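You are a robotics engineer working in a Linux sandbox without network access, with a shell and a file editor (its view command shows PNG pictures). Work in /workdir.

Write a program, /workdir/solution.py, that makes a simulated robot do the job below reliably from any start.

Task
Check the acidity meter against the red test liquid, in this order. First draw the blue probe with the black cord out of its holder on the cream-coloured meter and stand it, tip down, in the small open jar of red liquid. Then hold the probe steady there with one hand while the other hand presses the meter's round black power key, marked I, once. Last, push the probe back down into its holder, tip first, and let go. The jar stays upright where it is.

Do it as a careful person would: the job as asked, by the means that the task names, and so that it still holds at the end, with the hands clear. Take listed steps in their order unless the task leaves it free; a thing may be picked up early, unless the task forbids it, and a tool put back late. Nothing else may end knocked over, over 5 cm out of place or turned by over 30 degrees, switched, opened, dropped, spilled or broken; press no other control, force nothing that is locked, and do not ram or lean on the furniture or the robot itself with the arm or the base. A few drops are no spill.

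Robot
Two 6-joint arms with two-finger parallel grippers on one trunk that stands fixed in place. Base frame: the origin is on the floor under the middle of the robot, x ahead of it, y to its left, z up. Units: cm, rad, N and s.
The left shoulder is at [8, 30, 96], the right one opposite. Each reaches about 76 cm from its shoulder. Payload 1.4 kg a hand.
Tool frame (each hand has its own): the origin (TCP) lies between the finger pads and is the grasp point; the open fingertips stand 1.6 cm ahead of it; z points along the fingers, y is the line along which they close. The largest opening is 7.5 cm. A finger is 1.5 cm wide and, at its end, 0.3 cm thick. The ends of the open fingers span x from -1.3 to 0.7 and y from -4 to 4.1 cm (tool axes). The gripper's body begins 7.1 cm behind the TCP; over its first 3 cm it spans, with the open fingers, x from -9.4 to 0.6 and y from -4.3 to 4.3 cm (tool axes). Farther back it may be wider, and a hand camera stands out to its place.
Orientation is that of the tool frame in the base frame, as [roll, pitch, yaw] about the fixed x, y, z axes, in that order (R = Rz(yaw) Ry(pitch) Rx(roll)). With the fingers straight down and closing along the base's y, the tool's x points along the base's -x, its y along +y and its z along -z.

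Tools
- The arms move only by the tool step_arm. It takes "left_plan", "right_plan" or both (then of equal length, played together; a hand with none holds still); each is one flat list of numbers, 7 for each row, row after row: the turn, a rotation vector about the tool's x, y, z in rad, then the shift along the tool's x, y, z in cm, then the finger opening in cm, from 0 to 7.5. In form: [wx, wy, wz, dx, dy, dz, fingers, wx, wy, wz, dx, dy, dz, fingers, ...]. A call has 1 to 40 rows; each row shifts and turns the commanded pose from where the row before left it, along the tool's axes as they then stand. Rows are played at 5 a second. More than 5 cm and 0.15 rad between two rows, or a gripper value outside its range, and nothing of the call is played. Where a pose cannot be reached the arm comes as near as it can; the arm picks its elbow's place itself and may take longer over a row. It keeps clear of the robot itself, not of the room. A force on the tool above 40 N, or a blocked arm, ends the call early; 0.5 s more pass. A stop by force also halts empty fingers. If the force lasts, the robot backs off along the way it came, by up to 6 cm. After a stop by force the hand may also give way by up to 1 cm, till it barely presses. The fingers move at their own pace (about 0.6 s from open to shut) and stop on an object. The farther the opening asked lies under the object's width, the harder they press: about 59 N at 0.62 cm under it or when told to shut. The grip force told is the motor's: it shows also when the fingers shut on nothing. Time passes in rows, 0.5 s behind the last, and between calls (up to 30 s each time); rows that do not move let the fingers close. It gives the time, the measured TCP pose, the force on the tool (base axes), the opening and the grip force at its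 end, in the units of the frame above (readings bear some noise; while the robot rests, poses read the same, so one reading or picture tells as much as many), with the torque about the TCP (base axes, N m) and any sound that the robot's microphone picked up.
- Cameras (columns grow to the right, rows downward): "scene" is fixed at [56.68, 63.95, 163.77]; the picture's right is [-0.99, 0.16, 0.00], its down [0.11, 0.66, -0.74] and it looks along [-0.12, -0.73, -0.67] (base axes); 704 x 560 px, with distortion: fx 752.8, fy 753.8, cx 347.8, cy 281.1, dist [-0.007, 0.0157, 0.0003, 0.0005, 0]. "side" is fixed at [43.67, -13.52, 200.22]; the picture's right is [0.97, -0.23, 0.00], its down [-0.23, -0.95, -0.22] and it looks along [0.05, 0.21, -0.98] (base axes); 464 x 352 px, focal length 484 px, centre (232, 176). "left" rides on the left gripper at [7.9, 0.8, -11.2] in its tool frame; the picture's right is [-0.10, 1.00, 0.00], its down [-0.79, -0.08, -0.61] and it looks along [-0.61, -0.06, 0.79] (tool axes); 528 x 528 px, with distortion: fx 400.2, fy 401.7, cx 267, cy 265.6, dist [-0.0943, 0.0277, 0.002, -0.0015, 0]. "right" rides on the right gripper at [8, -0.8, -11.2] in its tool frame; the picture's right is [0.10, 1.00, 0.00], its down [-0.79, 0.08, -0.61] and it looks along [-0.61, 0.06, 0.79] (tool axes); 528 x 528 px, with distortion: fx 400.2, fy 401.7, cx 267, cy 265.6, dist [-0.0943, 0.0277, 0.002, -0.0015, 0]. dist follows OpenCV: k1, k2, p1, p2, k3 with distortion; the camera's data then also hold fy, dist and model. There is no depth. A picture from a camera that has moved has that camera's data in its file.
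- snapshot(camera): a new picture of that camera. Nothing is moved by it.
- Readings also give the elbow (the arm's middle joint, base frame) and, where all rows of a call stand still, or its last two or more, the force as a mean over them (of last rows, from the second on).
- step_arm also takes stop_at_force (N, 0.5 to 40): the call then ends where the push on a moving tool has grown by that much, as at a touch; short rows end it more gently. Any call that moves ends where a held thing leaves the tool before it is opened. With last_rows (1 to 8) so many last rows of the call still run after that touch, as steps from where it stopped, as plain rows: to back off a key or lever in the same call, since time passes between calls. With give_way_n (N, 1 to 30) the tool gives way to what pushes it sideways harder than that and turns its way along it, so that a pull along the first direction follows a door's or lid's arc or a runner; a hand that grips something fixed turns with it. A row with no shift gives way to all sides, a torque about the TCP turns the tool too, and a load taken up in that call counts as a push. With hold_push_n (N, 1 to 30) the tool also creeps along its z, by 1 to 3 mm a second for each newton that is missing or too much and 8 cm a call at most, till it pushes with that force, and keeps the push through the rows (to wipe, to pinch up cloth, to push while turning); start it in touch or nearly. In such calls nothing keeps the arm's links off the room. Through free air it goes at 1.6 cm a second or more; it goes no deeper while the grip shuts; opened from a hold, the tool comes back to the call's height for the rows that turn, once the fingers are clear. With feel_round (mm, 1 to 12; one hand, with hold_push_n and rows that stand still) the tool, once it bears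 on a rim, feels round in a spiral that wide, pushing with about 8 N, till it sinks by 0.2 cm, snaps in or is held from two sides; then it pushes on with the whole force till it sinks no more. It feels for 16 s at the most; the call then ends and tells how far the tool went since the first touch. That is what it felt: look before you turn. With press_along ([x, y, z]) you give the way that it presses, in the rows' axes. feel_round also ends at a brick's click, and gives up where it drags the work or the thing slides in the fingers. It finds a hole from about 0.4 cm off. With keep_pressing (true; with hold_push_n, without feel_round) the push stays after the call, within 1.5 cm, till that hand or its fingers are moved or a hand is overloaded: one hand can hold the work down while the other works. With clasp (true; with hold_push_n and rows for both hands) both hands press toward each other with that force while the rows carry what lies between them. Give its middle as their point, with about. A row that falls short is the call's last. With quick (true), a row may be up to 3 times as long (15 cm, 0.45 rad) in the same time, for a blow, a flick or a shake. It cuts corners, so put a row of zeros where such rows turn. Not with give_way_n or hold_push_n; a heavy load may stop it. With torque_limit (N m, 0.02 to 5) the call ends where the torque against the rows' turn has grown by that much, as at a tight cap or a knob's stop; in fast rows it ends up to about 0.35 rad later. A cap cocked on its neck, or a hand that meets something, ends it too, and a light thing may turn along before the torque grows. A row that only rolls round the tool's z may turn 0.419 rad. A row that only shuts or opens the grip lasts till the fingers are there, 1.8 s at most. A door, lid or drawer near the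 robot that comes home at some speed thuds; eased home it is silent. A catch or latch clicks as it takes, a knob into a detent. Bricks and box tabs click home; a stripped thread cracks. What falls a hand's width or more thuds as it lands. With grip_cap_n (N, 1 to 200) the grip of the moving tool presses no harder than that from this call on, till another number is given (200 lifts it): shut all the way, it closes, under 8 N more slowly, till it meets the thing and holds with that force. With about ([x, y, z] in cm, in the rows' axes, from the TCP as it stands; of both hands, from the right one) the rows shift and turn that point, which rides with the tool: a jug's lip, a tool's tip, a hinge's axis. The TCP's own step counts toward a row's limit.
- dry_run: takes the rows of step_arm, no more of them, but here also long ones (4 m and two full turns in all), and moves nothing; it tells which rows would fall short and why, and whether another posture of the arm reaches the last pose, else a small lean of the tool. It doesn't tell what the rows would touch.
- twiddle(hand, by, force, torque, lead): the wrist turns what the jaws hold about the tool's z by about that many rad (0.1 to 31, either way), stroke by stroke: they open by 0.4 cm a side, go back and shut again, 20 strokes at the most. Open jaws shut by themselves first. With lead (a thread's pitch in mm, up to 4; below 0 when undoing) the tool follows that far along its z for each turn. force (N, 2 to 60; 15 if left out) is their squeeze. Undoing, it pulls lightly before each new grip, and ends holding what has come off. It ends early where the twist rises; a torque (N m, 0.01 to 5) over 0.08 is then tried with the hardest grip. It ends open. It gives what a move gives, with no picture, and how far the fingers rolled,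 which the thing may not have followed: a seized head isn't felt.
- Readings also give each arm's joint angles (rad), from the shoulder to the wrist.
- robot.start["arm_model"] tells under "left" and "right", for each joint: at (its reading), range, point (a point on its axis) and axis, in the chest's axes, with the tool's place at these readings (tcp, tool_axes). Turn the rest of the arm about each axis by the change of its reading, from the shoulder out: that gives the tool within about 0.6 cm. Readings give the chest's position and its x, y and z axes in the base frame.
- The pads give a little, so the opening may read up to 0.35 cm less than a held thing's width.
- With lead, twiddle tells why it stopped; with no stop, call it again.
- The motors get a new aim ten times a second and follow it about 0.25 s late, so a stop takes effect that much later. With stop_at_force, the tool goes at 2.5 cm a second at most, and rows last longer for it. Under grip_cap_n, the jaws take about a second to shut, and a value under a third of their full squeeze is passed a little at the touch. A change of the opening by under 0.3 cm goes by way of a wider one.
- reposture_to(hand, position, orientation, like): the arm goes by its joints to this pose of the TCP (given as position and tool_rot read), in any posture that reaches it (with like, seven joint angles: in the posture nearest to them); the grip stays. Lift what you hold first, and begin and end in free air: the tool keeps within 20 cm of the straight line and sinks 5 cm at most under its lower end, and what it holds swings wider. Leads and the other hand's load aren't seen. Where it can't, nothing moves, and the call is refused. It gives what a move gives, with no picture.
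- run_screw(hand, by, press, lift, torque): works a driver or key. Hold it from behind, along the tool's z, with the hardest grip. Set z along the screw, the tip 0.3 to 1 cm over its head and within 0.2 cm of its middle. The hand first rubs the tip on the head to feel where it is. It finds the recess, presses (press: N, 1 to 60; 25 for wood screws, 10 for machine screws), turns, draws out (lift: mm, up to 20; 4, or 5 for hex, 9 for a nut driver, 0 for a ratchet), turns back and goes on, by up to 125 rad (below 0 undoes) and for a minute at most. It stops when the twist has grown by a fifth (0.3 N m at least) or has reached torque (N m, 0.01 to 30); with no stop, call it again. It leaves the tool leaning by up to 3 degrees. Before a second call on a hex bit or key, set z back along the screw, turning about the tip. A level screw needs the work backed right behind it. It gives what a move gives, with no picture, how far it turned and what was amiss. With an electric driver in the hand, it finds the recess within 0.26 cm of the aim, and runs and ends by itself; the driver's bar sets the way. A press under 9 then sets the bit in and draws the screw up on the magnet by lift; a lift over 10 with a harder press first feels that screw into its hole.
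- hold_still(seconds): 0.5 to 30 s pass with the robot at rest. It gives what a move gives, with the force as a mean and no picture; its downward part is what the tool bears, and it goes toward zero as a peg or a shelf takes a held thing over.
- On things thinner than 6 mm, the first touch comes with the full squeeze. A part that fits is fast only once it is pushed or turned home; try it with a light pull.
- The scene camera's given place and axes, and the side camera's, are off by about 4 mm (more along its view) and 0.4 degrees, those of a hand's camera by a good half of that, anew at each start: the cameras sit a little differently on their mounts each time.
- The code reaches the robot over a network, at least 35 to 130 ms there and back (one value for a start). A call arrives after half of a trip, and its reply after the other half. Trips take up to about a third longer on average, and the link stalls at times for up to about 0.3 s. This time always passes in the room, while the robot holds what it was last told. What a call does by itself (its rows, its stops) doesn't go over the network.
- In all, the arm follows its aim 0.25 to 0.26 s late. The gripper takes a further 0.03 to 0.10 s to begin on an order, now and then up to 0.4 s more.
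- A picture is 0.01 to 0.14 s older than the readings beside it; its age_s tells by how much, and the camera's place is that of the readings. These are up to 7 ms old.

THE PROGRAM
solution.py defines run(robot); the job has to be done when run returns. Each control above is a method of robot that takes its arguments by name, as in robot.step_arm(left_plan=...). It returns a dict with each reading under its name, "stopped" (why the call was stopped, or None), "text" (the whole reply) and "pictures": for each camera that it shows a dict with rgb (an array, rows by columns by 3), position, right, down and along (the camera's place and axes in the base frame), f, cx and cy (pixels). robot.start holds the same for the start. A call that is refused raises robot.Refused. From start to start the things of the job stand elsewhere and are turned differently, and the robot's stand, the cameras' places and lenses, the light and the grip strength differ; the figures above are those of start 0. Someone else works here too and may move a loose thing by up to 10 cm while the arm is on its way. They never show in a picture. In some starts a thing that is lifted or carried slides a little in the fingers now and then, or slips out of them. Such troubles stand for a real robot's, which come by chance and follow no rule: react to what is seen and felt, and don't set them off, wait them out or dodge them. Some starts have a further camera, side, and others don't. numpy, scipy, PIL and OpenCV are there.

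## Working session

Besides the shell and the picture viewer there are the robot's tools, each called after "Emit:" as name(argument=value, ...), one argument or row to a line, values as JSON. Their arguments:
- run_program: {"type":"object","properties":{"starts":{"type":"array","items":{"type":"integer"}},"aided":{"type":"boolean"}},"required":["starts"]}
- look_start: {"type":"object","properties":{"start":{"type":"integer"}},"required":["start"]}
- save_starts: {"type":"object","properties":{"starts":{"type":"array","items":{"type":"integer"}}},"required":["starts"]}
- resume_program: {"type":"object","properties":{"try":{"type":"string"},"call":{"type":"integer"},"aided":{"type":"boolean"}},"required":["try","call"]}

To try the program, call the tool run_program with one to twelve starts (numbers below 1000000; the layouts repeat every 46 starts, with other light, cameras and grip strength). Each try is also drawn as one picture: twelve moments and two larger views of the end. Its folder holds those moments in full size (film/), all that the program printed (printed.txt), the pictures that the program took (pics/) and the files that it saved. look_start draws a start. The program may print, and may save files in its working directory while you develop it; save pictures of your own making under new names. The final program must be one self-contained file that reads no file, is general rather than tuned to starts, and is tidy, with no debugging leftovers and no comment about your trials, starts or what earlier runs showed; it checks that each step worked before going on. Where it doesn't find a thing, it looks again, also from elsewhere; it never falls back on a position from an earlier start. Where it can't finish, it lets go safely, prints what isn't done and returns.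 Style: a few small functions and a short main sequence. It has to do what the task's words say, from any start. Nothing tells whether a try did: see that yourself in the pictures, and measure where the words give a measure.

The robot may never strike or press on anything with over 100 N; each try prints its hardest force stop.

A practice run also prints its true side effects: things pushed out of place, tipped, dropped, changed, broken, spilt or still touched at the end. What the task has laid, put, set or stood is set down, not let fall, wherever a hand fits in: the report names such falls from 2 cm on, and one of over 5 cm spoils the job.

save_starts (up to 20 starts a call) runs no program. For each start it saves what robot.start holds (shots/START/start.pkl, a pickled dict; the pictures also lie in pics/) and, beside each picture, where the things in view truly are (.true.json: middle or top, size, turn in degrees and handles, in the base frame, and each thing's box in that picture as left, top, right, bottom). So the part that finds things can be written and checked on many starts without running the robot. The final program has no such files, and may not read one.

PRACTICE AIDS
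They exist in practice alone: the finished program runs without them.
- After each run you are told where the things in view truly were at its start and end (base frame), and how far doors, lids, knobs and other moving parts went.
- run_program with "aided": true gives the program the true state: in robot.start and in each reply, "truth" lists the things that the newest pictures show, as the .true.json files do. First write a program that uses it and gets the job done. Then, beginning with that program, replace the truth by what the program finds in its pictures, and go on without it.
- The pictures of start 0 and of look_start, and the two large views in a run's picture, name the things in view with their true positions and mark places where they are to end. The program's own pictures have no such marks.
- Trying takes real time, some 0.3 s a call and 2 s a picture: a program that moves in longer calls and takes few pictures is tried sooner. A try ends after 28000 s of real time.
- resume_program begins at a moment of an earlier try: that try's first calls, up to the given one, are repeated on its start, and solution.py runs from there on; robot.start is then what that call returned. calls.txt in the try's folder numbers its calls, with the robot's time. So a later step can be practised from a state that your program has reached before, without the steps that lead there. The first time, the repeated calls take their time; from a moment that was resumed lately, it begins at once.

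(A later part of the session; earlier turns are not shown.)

```bash
cd /workdir && cat src/a_head.py src/b_vision.py
```

```text
"""Check the acidity meter: probe into the red liquid, power key, probe back into its holder.

Lengths are in cm and poses are 4x4 matrices in the base frame. The meter's frame has its origin
on the bench under the holder, x towards the meter's back and z up. The probe's frame has its
origin at the tip and z towards the cord.
"""
import re
from collections import namedtuple
from contextlib import suppress
from itertools import product

import cv2
import numpy as np
from scipy.optimize import least_squares
from scipy.spatial.distance import cdist
from scipy.spatial.transform import Rotation

X, Y, Z = np.eye(3)
BENCH = 90.0
RANDOM = np.random.default_rng(0)


class Trouble(Exception):
    """A step did not work."""


# ---------------------------------------------------------------- geometry

def unit(v):
    return v / np.maximum(np.linalg.norm(v, axis=-1, keepdims=True), 1e-9)


def frame(place=(0, 0, 0), axes=np.eye(3)):
    place = np.asarray(place, float)
    pose = np.zeros(np.broadcast_shapes(place.shape[:-1], axes.shape[:-2]) + (4, 4))
    pose[..., :3, :3], pose[..., :3, 3], pose[..., 3, 3] = axes, place, 1
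    return pose


def turn(vector):
    return frame(axes=Rotation.from_rotvec(vector).as_matrix())


def about(axis, angle):
    """Rotation about a coordinate axis, for any array of angles."""
    k, angle = np.cross(np.eye(3), axis), np.asarray(angle)[..., None, None]
    return frame(axes=np.eye(3) + np.sin(angle) * k + (1 - np.cos(angle)) * (k @ k))


def nudge(x, pivot=(0, 0, 0)):
    """Shift x[:3] and rotation vector x[3:6] about a pivot."""
    return frame(x[..., :3] + pivot) @ turn(x[..., 3:6]) @ frame(np.negative(pivot))


def offset(pose, goal):
    """The nudge that takes a pose to a goal."""
    step = np.linalg.inv(pose) @ goal
    return np.r_[step[:3, 3], Rotation.from_matrix(step[:3, :3]).as_rotvec()]


def apply(pose, points):
    points = np.asarray(points, float)
    moved = points @ np.swapaxes(pose[..., :3, :3], -1, -2)
    return moved + (pose[..., :3, 3] if points.ndim == 1 else pose[..., None, :3, 3])


def ring(radius, count=24):
    angle = np.arange(count) * 2 * np.pi / count
    return radius * (np.outer(np.cos(angle), X) + np.outer(np.sin(angle), Y))


def search(cost, spread, count, rounds):
    """The offset within +-spread of least cost, found by sampling ever closer to the best ones."""
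    tries = RANDOM.uniform(-1, 1, (count, len(spread)))
    tries[0] = 0
    for k in range(rounds):
        costs = np.concatenate([cost(part * spread) for part in np.array_split(tries, len(tries) // 500 + 1)])
        best = tries[np.argsort(costs)[:15]]
        size = np.where(RANDOM.random((300, len(spread))) < 0.15, 0.5, 0.25 * 0.6 ** k)  # a few leap far
        tries = np.vstack([best, np.clip(np.repeat(best, 20, axis=0) + RANDOM.normal(0, size), -1, 1)])
    return best[0] * spread


# ---------------------------------------------------------------- shapes of the things

FACE = frame((-4.03, -5.1, 3.45)) @ about(Y, -0.376)  # on the power key, z out of the sloped face
CASE = np.array([(x, y, z) for y in (-2.14, -13.09)
                 for x, z in ((-6.91, 0.7), (-6.91, 2.15), (4.96, 6.84), (6.79, 6.84), (6.79, 0.7))])
DISPLAY = apply(FACE, [(x, y, 0.03) for x in (2.96, 6.53) for y in (1.48, -6.48)])
KEYS = [apply(FACE, ring(0.8, 14) + y * Y) for y in (0, -5)]
LIQUID = np.vstack([ring(1.9) + z * Z for z in (0.3, 3.8)])
DISC = np.vstack([ring(2.6) + z * Z for z in (0.0, 1.4)])
FINGER = np.array([[(-3.2, 3.82, -1.7), (-1.25, 3.71, 0.6), (-0.2, 3.79, 1.7)],
                   [(0.75, 3.88, 1.7), (0.75, 4.31, -0.9), (0.75, 4.64, -2.0)]])  # edges of an open finger
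SHAFT, COLLAR, GRIP = 0.565, 11.0, 12.6  # radius, and heights of the black cap's edge and of the grip on it
HOLDER_FLOOR, HOLDER_RIM, JAR_FLOOR, JAR_RIM = 0.95, 8.1, 0.4, 7.5


def border(line, eye, inside, sign=1):
    """Points along a line of a body's silhouette, with outward normals (inward if sign is -1)."""
    edges = []
    for a, b in zip(line, line[1:]):
        normal, count = unit(np.cross(b - a, a - eye)), int(np.linalg.norm(b - a) / 0.7) + 1
        normal *= sign * np.sign(normal @ (a - inside))
        edges += [(a + (b - a) * (k + 0.5) / count, normal) for k in range(count)]
    return edges


def outline(corners, eye, sign=1):
    middle = corners.mean(0)
    along = unit(middle - eye)
    across = unit(np.cross(Z, along))
    flat = (corners - eye) @ np.c_[across, np.cross(along, across)] / ((corners - eye) @ along)[:, None]
    hull = cv2.convexHull(flat.astype('f4') * 1000, returnPoints=False).ravel()
    return border(corners[np.r_[hull, hull[0]]], eye, middle, sign)


def finger_edges(eye):
    return sum((border(line, eye, finger.mean((0, 1)), -1)
                for finger in (FINGER, FINGER * (1, -1, 1)) for line in finger), [])


def meter_edges(eye):
    return outline(CASE, eye) + sum((outline(part, eye, -1) for part in [DISPLAY] + KEYS), [])


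def probe_edges(eye):
    """The shaft's sides, the cap's lower edge and, last, the round tip."""
    side, angles = unit(np.cross(Z, eye)), np.linspace(-0.7, 0.7, 4)
    front, down = np.cross(side, Z), unit(np.cross(side, eye - SHAFT * Z))
    edges = [(h * Z + s * SHAFT * side, s * unit(np.cross(Z, eye - s * SHAFT * side)))
             for h in np.linspace(0.9, 10.6, 20) for s in (-1, 1)]
    edges += [(COLLAR * Z + 0.65 * (np.cos(a) * front + 0.6 * np.sin(a) * side), Z) for a in angles]
    return edges + [(SHAFT * (Z + normal), normal) for normal in (np.cos(a) * down + np.sin(a) * side for a in angles)]


# A shape is first sought by the contrast in a tone across a breadth, at its edges up to the `last` one (the probe's
# tip turns red when wet). It is then fitted to steps of at least a given size in a fine tone.
Shape = namedtuple('Shape', 'edges tone breadth last fine_tone least')
METER = Shape(meter_edges, 'light', 0.35, None, 'light', 4)
PROBE = Shape(probe_edges, 'blue', 0.4, -4, 'tint', 8)
FINGERS = Shape(finger_edges, 'light', 0.15, None, 'light', 4)
JAR = Shape(lambda eye: outline(LIQUID, eye), 'red', 0.55, None, 'red', 4)
LID = Shape(lambda eye: outline(DISC, eye), 'red', 0.55, None, 'red', 4)
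SURE = 0.62  # share of the meter's edges that must agree
DOUBT, TWITCHES = np.array([1.4, 1.4, 1.4, 0.05, 0.05, 0.05]), 1e-3 * np.eye(7, 6, -1)


# ---------------------------------------------------------------- seeing

class View:
    """A picture and its camera, whose pose may misplace things by about `doubt` cm."""

    def __init__(self, picture, doubt):
        r, g, b = cv2.split(cv2.GaussianBlur(picture['rgb'].astype('f4'), (0, 0), 0.7))
        self.tones = dict(light=(r + g + b) / 3, blue=np.minimum(2 * b - 2.5 * r, 4.6 * r - 2 * b).clip(0),
                          tint=np.maximum(b - r + 25, r - g - 10),
                          red=150 * np.log((r + 25) * (np.minimum(b, g) + 25) / (g + 25) ** 2).clip(0, None))
        axes = np.column_stack([picture[k] for k in ('right', 'down', 'along')])
        self.pose = frame(picture['position'], Rotation.from_matrix(axes).as_matrix())
        self.focal = np.array([picture['f'], picture.get('fy', picture['f'])], 'f4')
        self.centre = np.array([picture['cx'], picture['cy']], 'f4')
        self.dist = [float(k) for k in picture.get('dist', [0] * 5)[:4]]
        self.doubt = doubt

    def project(self, pose, points):
        x, y, z = np.moveaxis(apply(np.linalg.inv(self.pose) @ pose, points), -1, 0)
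        x, y = (np.clip(v / np.maximum(z, 0.01), -1.5, 1.5) for v in (x, y))
        k1, k2, p1, p2 = self.dist
        r = x * x + y * y
        gain = 1 + r * (k1 + k2 * r) + 2 * (p1 * y + p2 * x)
        return self.centre + self.focal * np.stack([x * gain + p2 * r, y * gain + p1 * r], -1)

    def step(self, tone, inner, outer):
        """How much the tone falls from the inner to the outer pixels; zero outside the picture."""
        a, b = (cv2.remap(self.tones[tone], pixels.astype('f4'), None, cv2.INTER_LINEAR, borderValue=np.nan)
                for pixels in (inner, outer))
        return np.nan_to_num(a - b)

    def edges(self, shape, pose, last=None):
        eye = apply(np.linalg.inv(pose), self.pose[:3, 3])
        points, normals = map(np.array, zip(*shape.edges(eye)[:last]))
        return points, normals, points - eye

    def misses(self, shape, poses, reach):
        """For the edge points that show within `reach` cm of the first pose: by how many pixels (coarser ones
        from close by) each pose misses them. Also how many points were sought."""
        points, normals, rays = self.edges(shape, poses[0])
        pixels, scale = self.project(poses, points), self.focal[0] / np.linalg.norm(rays, axis=1).mean()
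        along = unit(self.project(poses[0], points + 0.1 * unit(np.cross(normals, rays))) - pixels[0])
        across = along[:, None, ::-1] * (-1, 1)
        width = max(2.5, reach * scale)
        offsets = np.arange(-width, width + 0.1, 0.25)
        line = pixels[0, :, None] + offsets[:, None] * across
        fall = self.step(shape.fine_tone, line - 0.7 * across, line + 0.7 * across)
        best = (fall * np.exp(-(offsets / width / 2) ** 2)).argmax(1)
        peak = fall[np.arange(len(best)), best]
        weight = np.maximum(fall - 0.6 * peak[:, None], 0) * (abs(offsets - offsets[best, None]) < 1.6)
        misses = ((pixels - pixels[0]) * across[:, 0]).sum(-1) - weight @ offsets / (weight.sum(1) + 1e-9)
        found = (peak > shape.least) & (abs(offsets[best]) < width - 0.3)
        return misses[:, found] / max(1, 0.07 * scale), len(points)


def contrast(views, shape, pose, pivot=(0, 0, 0)):
    """Scores offsets from a pose by how well the shape's edges part the tones in each of the pictures."""
    models = [view.edges(shape, pose, shape.last)[:2] for view in views]

    def score(x):
        poses = pose @ nudge(x, pivot)
        steps = [view.step(shape.tone, *(view.project(poses, p + side * shape.breadth * n) for side in (-1, 1)))
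                 for view, (p, n) in zip(views, models)]
        shares = np.array([np.tanh(step / 15).mean(1) for step in steps])
        return (np.tanh(2.5 * shares) / 1.5 if len(views) > 1 else shares).mean(0)
    return score


def sketch(views, shape, pose, spread, pivot, count):
    """The offset within +-spread from a pose at which a shape stands out best."""
    spread, score = np.add(spread, 1e-6), contrast(views, shape, pose, pivot)
    return search(lambda x: 0.02 * ((x / spread) ** 2).sum(1) - score(x), spread, count, 9)


def refine(views, shape, pose, spread, pivot, rough):
    """Fit a shape from a rough offset on; gives its pose and each view's share of agreeing edges."""
    # The unknowns are the shape's offset and each view's own error, all in units of their spreads.
    scales = np.concatenate([np.add(spread, 1e-6)] + [view.doubt * DOUBT * (len(views) > 1) for view in views])
    x = np.r_[rough / scales[:6], np.zeros(6 * len(views))]
    picks = [np.kron(np.r_[1, own], np.eye(6)) * scales for own in np.eye(len(views))]
    for reach in (0.6, 0.4, 0.3, 0.3):
        found = [view.misses(shape, pose @ nudge(pick @ x + TWITCHES, pivot), reach)
                 for view, pick in zip(views, picks)]
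        slopes = np.vstack([(m[1:] - m[0]).T / TWITCHES.max() @ pick for (m, _), pick in zip(found, picks)])
        level = np.concatenate([m[0] for m, _ in found]) - slopes @ x
        for _ in range(3):
            weighted = slopes.T / (1 + ((level + slopes @ x) / 0.8) ** 2)
            x = np.linalg.solve(weighted @ slopes + 2 * np.eye(len(x)), -weighted @ level)
    return pose @ nudge((x * scales)[:6], pivot), np.array([(abs(m[0]) < 1.2).sum() / total for m, total in found])


def locate(views, shape, pose, spread, pivot=(0, 0, 0), count=3000):
    return refine(views, shape, pose, spread, pivot, sketch(views, shape, pose, spread, pivot, count))


def register(view, meter, shift, angle):
    """Correct a view's camera pose so that it shows the meter where it is; gives the share of agreeing edges."""
    eye = apply(np.linalg.inv(meter), view.pose[:3, 3])
    seen, (share,) = locate([view], METER, meter, [shift] * 3 + [angle] * 3, eye, int(6000 * shift))
    if share > SURE:
        view.pose, view.doubt = meter @ np.linalg.inv(seen) @ view.pose, 0.05
    return share


def find_jar(views, near, reach):
    """The pose of the jar of red liquid, within reach of a place. Other red things are blotted out in turn."""
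    for _ in range(3):
        jar, shares = locate(views, JAR, near, [reach, reach, 0, 0, 0, 0], count=int(12 * reach ** 2))
        if shares.max() > 0.4 and np.linalg.norm(jar - near) < 0.6:
            return jar
        lid, as_lid = locate(views, LID, jar, [3, 3, 0, 0, 0, 0], count=300)
        if shares.max() > 0.4 and shares.sum() > max(0.6, as_lid.sum()):
            return jar
        for view in views:
            cv2.fillConvexPoly(view.tones['red'], cv2.convexHull(view.project(lid, 1.2 * DISC).astype('i4')), 0)
    raise Trouble('the jar is not to be seen')


def find_meter(views):
    """The meter's pose. It is sought by its own shape and by the blue probe in its holder."""
    fits = []
    for view in views:
        rough = locate([view], PROBE, frame((70, 0, BENCH + HOLDER_FLOOR)), [20, 35, 0, 0, 0, 0], count=20000)[0]
        fits.append(locate([view], METER, rough @ frame(-HOLDER_FLOOR * Z), [2, 2, 0, 0, 0, 1.0]))
        fits.append(locate([view], METER, frame((70, 0, BENCH)), [20, 35, 0, 0, 0, 0.8], -7 * Y, 40000))
    meter, (share,) = max(fits, key=lambda fit: fit[1][0])
    if share < 0.5:
        raise Trouble('the meter is not to be seen')
    return meter


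def see_probe(views, guess, spread, pivot):
    """The probe's pose near a guess, and how well it shows. Few edges tell its place along its own axis,
    so that stays near the sketch."""
    rough = sketch(views, PROBE, guess, spread, pivot * Z, 6000)
    pose, shares = refine(views, PROBE, guess @ frame(rough[2] * Z), [*spread[:2], 0.3, *spread[3:]], pivot * Z,
                          rough * (1, 1, 0, 1, 1, 1))
    return pose, shares.sum() * (shares.max() > 0.25)


def is_on(view, meter):
    """Whether the display shows writing. A line across that meets five dark strokes; a cord or a finger is one."""
    grid = np.stack(np.meshgrid(np.linspace(3.9, 5.6, 16), np.linspace(-6.1, 1.1, 110), 0), -1)[:, :, 0]
    light = cv2.remap(view.tones['light'], view.project(meter @ FACE, grid).astype('f4'), None, cv2.INTER_LINEAR)
    return np.diff(light < 0.7 * np.percentile(light, 75), axis=0).sum(0).mean() / 2 > 3
```

```bash
cd /workdir && cat src/c_arm.py src/d_cell.py
```

```text
# ---------------------------------------------------------------- one arm

LOWEST = np.array([-2.5, -1.53, 0.44, -1.53, -1.53, -2.05])  # the elbow stays bent, lest it snap through
HIGHEST = np.array([2.5, 2.05, 3.05, 1.53, 1.53, 2.05])
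FRICTION = np.radians([0.15, 0.55, 0.45, 0.4, 0.22, 0.15])  # by this the joints trail their command
UPPER, FORE, CRANK = 26.4, np.hypot(6, 24.5), np.arctan2(6, 24.5)
WIDE, AJAR = 7.5, 4.5

# Balls (x, y, z, radius) that stand for a finger, the hand's body and the forearm.
FINGER_BALLS = np.array([(0.2, 0.2, 1, 0.8), (-0.7, 0.3, -0.7, 1.5), (-1.6, 0.5, -3, 2.3),
                         (-1.8, 0.3, -5.8, 2.6), (-6.5, 0.3, -5.8, 2.9)])
HAND_BALLS = np.array([(x, y, -7.5, 2.8) for x in (-2, -7) for y in (-2, 2)]
                      + [(-4.4, 0, z, 3.4) for z in (-11.5, -15, -18)] + [(-10.5, 0, -16.6, 4)]
                      + [(x, 0, -11.8, 1.3) for x in (1, 3.2, 5.3)])
FOREARM_BALLS = np.array([(0, 0, 0, 5), (-6, 0, 6, 4), (-6, 0, 12, 3.5), (-6, 0, 18, 3.5), (-6, 0, 24.5, 4.5)])
PROBE_BALLS = np.array([(0, 0, z, 0.6) for z in (0.6, 3, 6, 9)] + [(0, 0, z, 1.3) for z in (11.5, 14, 17)])


def pitched(pitch):
    """A hand that points along x and down by pitch, its camera below it."""
    return about(Y, np.pi / 2 + pitch)


def place_balls(pose, balls):
    centres = apply(pose, balls[:, :3])
    return np.concatenate([centres, np.broadcast_to(balls[:, 3:], centres.shape[:-1] + (1,))], -1)


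class Arm:
    """Kinematics, calibration and motion of one arm. Joint angles are as the motors read them."""

    def __init__(self, robot, name, side):
        self.robot, self.name, self.side = robot, name, side
        self.base = np.array([6, 30 * side, 96.0])
        self.bias, self.sightings = np.zeros(9), []  # errors of the six joints and of the base
        self.mount_share = 0.6  # of the fingers' edges, in the picture that the camera's mount was fitted by
        self.opening, self.held = WIDE, None  # held: the probe's pose in the tool frame
        self.read(robot.start)
        self.sent, self.aim = self.reading, self.q
        self.mount = self.given_mount = np.linalg.inv(self.reading) @ View(robot.start['pictures'][name], 0).pose
        self.home = self.joints(frame((24, 40 * side, 115)) @ about(Z, 0.3 * side) @ pitched(1.0))[0]

    def read(self, reply):
        axes = Rotation.from_euler('xyz', reply[self.name + '_tool_rot']).as_matrix()
        self.gap = reply[self.name + '_opening']
        self.note(frame(reply[self.name + '_position'], axes))

    def note(self, reading):
        self.reading = reading
        self.q, self.exact = (self.joints(reading, np.zeros(9), elbow)[0] for elbow in (LOWEST[2], 0))

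    def links(self, q=None, bias=None):
        """Poses of the forearm and the tool."""
        bias = self.bias if bias is None else bias
        a = np.moveaxis((self.exact if q is None else q) + bias[:6], -1, 0)
        forearm = (frame(self.base + bias[6:]) @ about(Z, a[0]) @ frame(2 * X) @ about(Y, a[1])
                   @ frame(UPPER * Z) @ about(Y, a[2]))
        return forearm, (forearm @ frame((-6, 0, 24.5)) @ about(Y, a[3]) @ frame(7.4 * Z)
                         @ about(X, a[4]) @ about(Z, a[5]) @ frame((4.4, 0, 16.63)))

    def tool(self, q=None, bias=None):
        return self.links(q, bias)[1]

    def joints(self, tool, bias=None, elbow=LOWEST[2]):
        """Joint angles for tool poses, and the reach to spare in cm (negative where out of reach)."""
        bias = self.bias if bias is None else bias
        x, y, z = np.moveaxis(apply(tool, (-4.4, 0, -16.63)) - self.base - bias[6:], -1, 0)
        swing = np.arctan2(y, x)
        m = about(Z, -swing) @ tool
        slope = (np.arctan2(m[..., 0, 2], m[..., 2, 2]) + 1.5) % (2 * np.pi) - 1.5
        r, z = np.hypot(x, y) - 2 - 7.4 * np.sin(slope), z - 7.4 * np.cos(slope)
        bend = np.arccos(np.clip((r * r + z * z - UPPER ** 2 - FORE ** 2) / (2 * UPPER * FORE), -1, 1))
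        bend = np.maximum(bend, elbow + bias[2] - CRANK)
        lift = np.arctan2(r, z) - np.arctan2(FORE * np.sin(bend), UPPER + FORE * np.cos(bend))
        q = np.stack([swing, lift, bend + CRANK, slope - lift - bend - CRANK, -np.arcsin(m[..., 1, 2].clip(-1, 1)),
                      np.arctan2(m[..., 1, 0], m[..., 1, 1])], -1) - bias[:6]
        free = np.minimum(np.delete(q - LOWEST, 2, -1).min(-1), (HIGHEST - q).min(-1))
        return q, np.minimum(UPPER + FORE - 0.1 - np.hypot(r, z), 15 * free)

    def heading(self, place):
        return np.arctan2(*(place - self.base)[1::-1])

    def above(self, tool, by):
        """Joint angles for a tool pose that is raised by the shoulder alone, which needs no further reach."""
        return self.joints(tool)[0] - np.eye(6)[1] * by / np.linalg.norm(tool[:3, 3] - self.base)

    def probe(self):
        return self.tool() @ self.held

    def balls(self, q=None, laden=False):
        forearm, tool = self.links(q)
        finger = FINGER_BALLS + (0, self.opening / 2 if self.held is None else 0.75, 0, 0)
        hand = [finger, finger * (1, -1, 1, 1), HAND_BALLS]
        if laden and self.held is not None:
            hand.append(place_balls(self.held, PROBE_BALLS[:4]))
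        hand.append([(8.75, 0.8 * self.side, -12.25, 1.55)])  # the camera
        return np.concatenate([place_balls(forearm, FOREARM_BALLS), place_balls(tool, np.vstack(hand))], -2)

    def calibrate(self, camera, marks):
        """Refit the arm's errors, given where its camera truly is now, as judged by these marks."""
        self.sightings.append((self.exact, apply(np.linalg.inv(camera), marks), marks))
        q, seen, marks = map(np.array, zip(*self.sightings))
        weights = np.r_[np.full(len(q) - 1, 1.5), 5.0][:, None, None]

        def misses(bias):
            errors = weights * (apply(self.tool(q, bias) @ self.mount, seen) - marks)
            return np.r_[errors.ravel(), bias[:6] / 0.04, bias[6:] / (0.8, 0.8, 0.4)]
        self.bias = least_squares(misses, self.bias).x

    def send(self, aims, rest=2, **options):
        """Command joint angles row by row; gives the reply's text."""
        rows = []
        for aim in np.clip(np.reshape(aims, (-1, 6)), LOWEST - 0.02, HIGHEST):
            whole = offset(self.sent, self.tool(aim, np.zeros(9)))
            parts = int(max(np.linalg.norm(whole[:3]) / 4.8, np.linalg.norm(whole[3:]) / 0.14)) + 1
            for pose in self.tool(np.linspace(self.aim, aim, parts + 1)[1:], np.zeros(9)):
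                step, self.sent = offset(self.sent, pose), pose
                rows.append(np.r_[step[3:], step[:3], self.opening])
            self.aim = aim
        rows += [np.r_[np.zeros(6), self.opening]] * rest
        patience = 6  # a row that falls short ends its call, and the others are sent again
        while rows:
            reply = self.robot.step_arm(**{self.name + '_plan': np.ravel(rows[:40]).tolist()}, **options)
            self.read(reply)
            short = re.search(r'out of reach.*?row (\d+)', reply['text'])
            rows, patience = rows[int(short[1]) if short else 40:], patience - bool(short)
            if reply['stopped'] or patience < 0:
                self.sent, self.aim = self.reading, self.q
                raise Trouble(f"the {self.name} arm was stopped: {reply['stopped'] or 'out of reach'}")
        return reply['text']

    def follow(self, path, pace):
        """Go smoothly through joint angles at about pace cm a row, commanding ahead by the friction."""
        path = np.vstack([self.q, path])
        moved = np.linalg.norm(np.diff(self.tool(path)[:, :3, 3], axis=0), axis=1)
        way = np.r_[0, np.cumsum(np.maximum(moved, 35 * np.linalg.norm(np.diff(path, axis=0), axis=1)) + 1e-6)]
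        times = (1 - np.cos(np.linspace(0, np.pi, int(1.6 * way[-1] / pace) + 3))) / 2 * way[-1]
        path = np.column_stack([np.interp(times, way, joint) for joint in path.T])
        lag, aims = np.clip(self.aim - self.q, -FRICTION, FRICTION), []
        for q, step in zip(path[1:], np.diff(path, axis=0)):
            lag = lag + (np.sign(step) * FRICTION - lag) * np.minimum(1, 2 * abs(step) / FRICTION)
            aims.append(q + lag)
        self.send(aims)

    def glide(self, goal, pace=1.2):
        """Go straight to a tool pose."""
        here = self.tool()
        self.follow(self.joints(here @ nudge(np.outer(np.linspace(0, 1, 9)[1:], offset(here, goal))))[0], pace)

    def steer(self, joints, measure, change, rows=1):
        """Shift the command of some joints, so that a measure of the tool's pose changes by so much."""
        values, step = measure(self.tool(self.q + TWITCHES)), np.zeros(6)
        step[joints] = np.linalg.solve((values[1:] - values[0])[joints].T / TWITCHES.max(), change)
        return self.send(self.aim + np.outer(np.arange(1, rows + 1) / rows, step))

    def centre(self, point, goal, within=0.1):
        """Bring a point that hangs below the wrist over a goal. The wrist does it, as it sticks least."""
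        for _ in range(10):
            miss = (goal - apply(self.tool(), point))[:2]
            if np.hypot(*miss) > within:
                self.steer([3, 4], lambda tool: apply(tool, point)[:, :2], 0.7 * miss, int(np.hypot(*miss) / 0.5) + 2)

    def lower(self, by):
        """Command the tool down by the shoulder alone: near the bench that leaves its place as it is."""
        self.steer([1], lambda tool: tool[:, 2:3, 3], [-by], int(abs(by) / 0.4) + 2)

    def level(self, point, height, within=0.35, falling=False):
        """Bring a point of the tool to a height, or as far down as it will go. A command goes unanswered
        while friction takes it up, unless the tool was falling already; beyond that the tool is borne."""
        miss, unanswered, still = apply(self.tool(), point)[2] - height, 1.6 * falling, not falling
        for _ in range(16):
            if abs(miss) < within or unanswered > 2.9:
                return
            step = np.sign(miss) * max(abs(np.clip(0.7 * miss, -3, 0.7)), 0.5 if still else 0.2)
            self.lower(step)
            fell = miss + height - apply(self.tool(), point)[2]
            unanswered = 0 if step < 0 else 1.6 if fell > 0.6 * step else unanswered + step - fell
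            miss, still = miss - fell, abs(fell) < 0.1

    def fingers(self, opening):
        self.opening = opening
        self.send([], rest=6, grip_cap_n=35)

# ---------------------------------------------------------------- the work cell

# Boxes (least and greatest corner, in the meter's frame) that the arms keep out of: the bench, the meter
# and its holder, and room for what stands to the right, to the left and behind.
KEEP_OUT = np.array([[(-41, -150, -50), (90, 150, 0)], [(-1, -1, 0), (1, 1, HOLDER_RIM)],
                     [(-7, -13, 0), (7, -2, 3.3)], [(-2.5, -13, 0), (7, -2, 5.2)], [(1.5, -13, 0), (7, -2, 7)],
                     [(-11, -90, 0), (90, -18.5, 11)], [(-10, -90, 0), (90, -25, 20)],
                     [(-22, -90, 0), (90, -38, 30)], [(-35, -90, 0), (90, -50, 36)],
                     [(-11, 9, 0), (90, 90, 6)], [(-27, 38, 0), (90, 90, 10)], [(9, -90, 0), (90, 90, 25)]])


class Cell:
    """What is known of the bench, and moves of the arms that keep clear of it."""

    def __init__(self, robot):
        self.robot, self.left, self.right = robot, Arm(robot, 'left', 1), Arm(robot, 'right', -1)
        self.meter = self.jar = self.probe = None  # probe: its pose while no hand holds it
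        self.carrier = self.style = None  # the hand that reaches the holder, and its grip on the probe
        self.meter_seen = self.jar_seen = False  # in the latest pictures
        self.was_on = None
        self.fixed = {name: None for name in ('scene', 'side') if name in robot.start['pictures']}

    def other(self, arm):
        return self.right if arm is self.left else self.left

    def clearance(self, arm, q, travelling):
        """The gap round each ball of an arm. The probe counts only while the arm travels."""
        balls, near = arm.balls(q, travelling), [self.other(arm).balls(laden=True) + (0, 0, 0, 0.7)]
        if travelling and self.probe is not None:
            near.append(place_balls(self.probe, PROBE_BALLS))
        near, centres = np.vstack(near), balls[..., :3].reshape(-1, 3)
        local, gaps = apply(np.linalg.inv(self.meter), centres), (cdist(centres, near[:, :3]) - near[:, 3]).min(1)
        for low, high in KEEP_OUT:
            gaps = np.minimum(gaps, np.linalg.norm(local - local.clip(low, high), axis=1))
        if self.jar is not None:  # the jar tips easily and is given 1 cm more
            x, y, z = (centres - self.jar[:3, 3]).T
            gaps = np.minimum(gaps, np.hypot((np.hypot(x, y) - 2.3).clip(0), (z - JAR_RIM).clip(0)) - 1)
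        return gaps.reshape(balls.shape[:-1]) - balls[..., 3]

    def choose(self, arm, poses, spread, wish=lambda x: 0, travelling=False, anyway=False):
        """The offsets x within +-spread whose tool poses(x) are best reached and clear, and their cost.
        Unless the arm has to move anyway, too little room is a trouble."""
        def rate(x):
            q, spare = arm.joints(poses(x))
            gaps = self.clearance(arm, q, travelling)
            tight = (np.maximum(0, 3.5 + 1.5 * travelling - gaps) ** 2).sum(-1) + 8 * np.maximum(0, 1.5 - spare) ** 2
            barred = np.maximum(0, np.maximum(0.4 - gaps.min(-1), -0.2 * spare)).max(-1)
            return tight.max(-1) + 300 * barred + 2 * ((x / spread) ** 2).sum(-1) + wish(x), barred
        spread = np.array(spread) + 1e-6
        x = search(lambda x: rate(x)[0], spread, 400, 5)
        cost, barred = rate(x[None])
        if barred[0] > 0.2 and not anyway:
            raise Trouble(f'the {arm.name} arm has no room there')
        return poses(x[None])[0], x, cost[0]

    def travel(self, arm, goal):
        """Go to joint angles by a curve that keeps clear of everything."""
        t = np.linspace(0, 1, 21)[1:, None]
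        bulges = np.hstack([t * (1 - t) ** 2, t ** 2 * (1 - t)]) * 6.75
        lowest = np.r_[LOWEST[:2], min(0.7, arm.q[2], goal[2]), LOWEST[3:]]

        def path(x):
            return np.clip(arm.q + t * (goal - arm.q) + bulges @ x.reshape(-1, 2, 6), lowest, HIGHEST)

        def cost(x):
            gaps = self.clearance(arm, path(x), True)
            return (np.maximum(0, 4 - gaps) ** 3).sum((1, 2)) + 60 * (x ** 2).sum(1)
        x = np.zeros((1, 12))
        if cost(x)[0] > 5:
            x = search(cost, np.array([0.3, 0.5, 0.5, 0.5, 0.3, 0.2] * 2), 200, 5)[None]
        gaps = self.clearance(arm, np.vstack([arm.q, path(x)[0]]), True).min(-1)
        if gaps.min() < min(0.3, gaps[0] - 0.2, gaps[-1] - 0.2):
            raise Trouble(f'the {arm.name} arm finds no free way')
        arm.follow(path(x)[0], 4 if arm.held is None else 2.5)

    def go(self, arm, tool):
        self.travel(arm, arm.joints(tool)[0])

    def rest(self, arm):
        if abs(arm.q - arm.home).max() > 0.1:
            self.travel(arm, arm.home)
            if abs(arm.q - arm.home).max() > 0.025:  # after a stop, the record of the command may be wrong
                arm.aim = arm.aim + arm.q - arm.home
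                arm.sent = arm.tool(arm.aim, np.zeros(9))

    def withdraw(self):
        """Take both hands from wherever they began to their places of rest."""
        for arm in (self.left, self.right):
            if abs(arm.q - arm.home).max() > 0.1:
                rise = max(0, BENCH + 12 - arm.reading[2, 3])
                arm.follow([arm.joints(frame((-0.3 * rise, 0, rise)) @ arm.reading)[0], arm.home], 4)

    def watch(self, arm, points, aside=0.0):
        """Bring a hand's camera to where it sees the points; `aside` asks for another direction."""
        if arm.opening != WIDE:
            arm.fingers(WIDE)
        middle, far = points.mean(0), self.other(arm).balls()

        def poses(x):
            eye = (frame(middle) @ about(Z, arm.heading(middle) + x[:, 0]) @ about(Y, 0.45 + x[:, 1])
                   @ frame(np.outer(-28 - x[:, 2], X)))
            return (eye @ about(Z, x[:, 3]) @ pitched(0.35 + x[:, 4]) @ frame(-arm.mount[:3, 3]))[:, None]

        def unseen(x):
            tool = poses(x)[:, 0]
            into = np.linalg.inv(tool @ arm.mount)
            rays, own = apply(into, points), arm.balls(arm.joints(tool)[0])[:, :-4]
            balls = np.concatenate([own, np.broadcast_to(far, (len(x),) + far.shape)], 1)
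            centres = apply(into, balls[..., :3])
            along = np.einsum('npi,nbi->npb', unit(rays), centres).clip(0, np.linalg.norm(rays, axis=2)[..., None])
            miss = np.linalg.norm(along[..., None] * unit(rays)[:, :, None] - centres[:, None], axis=3)
            hidden = (balls[:, None, :, 3] + 0.3 - miss).max(2).clip(0, 1)
            outside = ((abs(rays[..., :2]).max(2) / rays[..., 2].clip(1) - 0.56) * 8).clip(0, 3)
            return 40 * (hidden + outside).mean(1) + 15 * (x[:, 0] - aside) ** 2 * bool(aside)
        self.go(arm, self.choose(arm, poses, [1.0, 0.4, 12, 0.4, 0.3], unseen, travelling=True)[0][0])

    def glance(self, arm):
        """A picture from a hand."""
        view = View(self.robot.snapshot(camera=arm.name)['pictures'][arm.name], 0.2)
        arm.note(view.pose @ np.linalg.inv(arm.given_mount))
        view.pose = arm.tool() @ arm.mount
        return view

    def correct(self, arm, view):
        """Calibrate an arm by its picture of the meter; tells whether that shows the meter."""
        if arm.opening == WIDE and arm.mount_share < 0.95:
            tool, (share,) = locate([view], FINGERS, arm.tool(), [0.8, 0.8, 0.8, 0, 0, 0])
            if share > arm.mount_share:
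                arm.mount, arm.mount_share = np.linalg.inv(tool) @ view.pose, share
        share = register(view, self.meter, *((0.6, 0.025) if arm.sightings else (2.5, 0.11)))
        if share > SURE:
            arm.calibrate(view.pose, apply(self.meter, CASE))
        return share > 0.45

    def fixed_views(self):
        views = []
        for name, known in self.fixed.items():
            view = View(self.robot.snapshot(camera=name)['pictures'][name], 0.7)
            if known is not None:
                view.pose, view.doubt = known, 0.07
            views.append(view)
        return views

    def follow_meter(self, views, reach):
        """Keep the meter's place up to date; tells whether it is seen within reach of the last one."""
        if not views:
            return False
        meter, shares = locate(views, METER, self.meter, [reach, reach, 0, 0, 0, reach / 20], -7 * Y, int(1500 * reach))
        if shares.max() > SURE:
            if self.probe is not None and np.hypot(*(self.probe - self.meter)[:2, 3]) < 1:
                self.probe = meter @ np.linalg.inv(self.meter) @ self.probe
            self.meter = meter
        return shares.max() > SURE

    def look(self, *arms):
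        """New pictures from these hands and the fixed cameras. They keep the places of meter and jar up to date,
        and the meter serves to correct the cameras."""
        hands, fixed = [self.glance(arm) for arm in arms], self.fixed_views()
        sure = [view for view in fixed if view.doubt < 0.1]
        if self.meter is not None:
            for views, reach in ((sure, 0.5), (sure, 12), (hands, 12)):
                self.meter_seen = any([self.follow_meter(views, reach), *map(self.correct, arms, hands)])
                if self.meter_seen:
                    break
            for name, view in zip(self.fixed, fixed):
                if self.fixed[name] is None and register(view, self.meter, 1.2, 0.016) > SURE:
                    self.fixed[name] = view.pose
        if self.jar is not None:
            self.jar_seen = False
            with suppress(Trouble):
                self.jar, self.jar_seen = find_jar(hands + fixed, self.jar, 12), True
        return hands + fixed

    def seek(self, find):
        """Find a thing with the fixed cameras or, failing that, with the hands' cameras from several places."""
        with suppress(Trouble):
            return find(self.look())
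        self.withdraw()
        views = self.look()
        for swing, arm in product((0.8, 1.2), (self.right, self.left)):
            with suppress(Trouble):
                return find(views)
            known = arm.bias, arm.sightings[:]
            arm.follow([arm.home - np.eye(6)[0] * swing * arm.side], 4)
            views = self.look(arm)
            arm.bias, arm.sightings = known  # from so far off, a sighting holds for that place alone
            arm.follow([arm.home], 4)
        return find(views)
```

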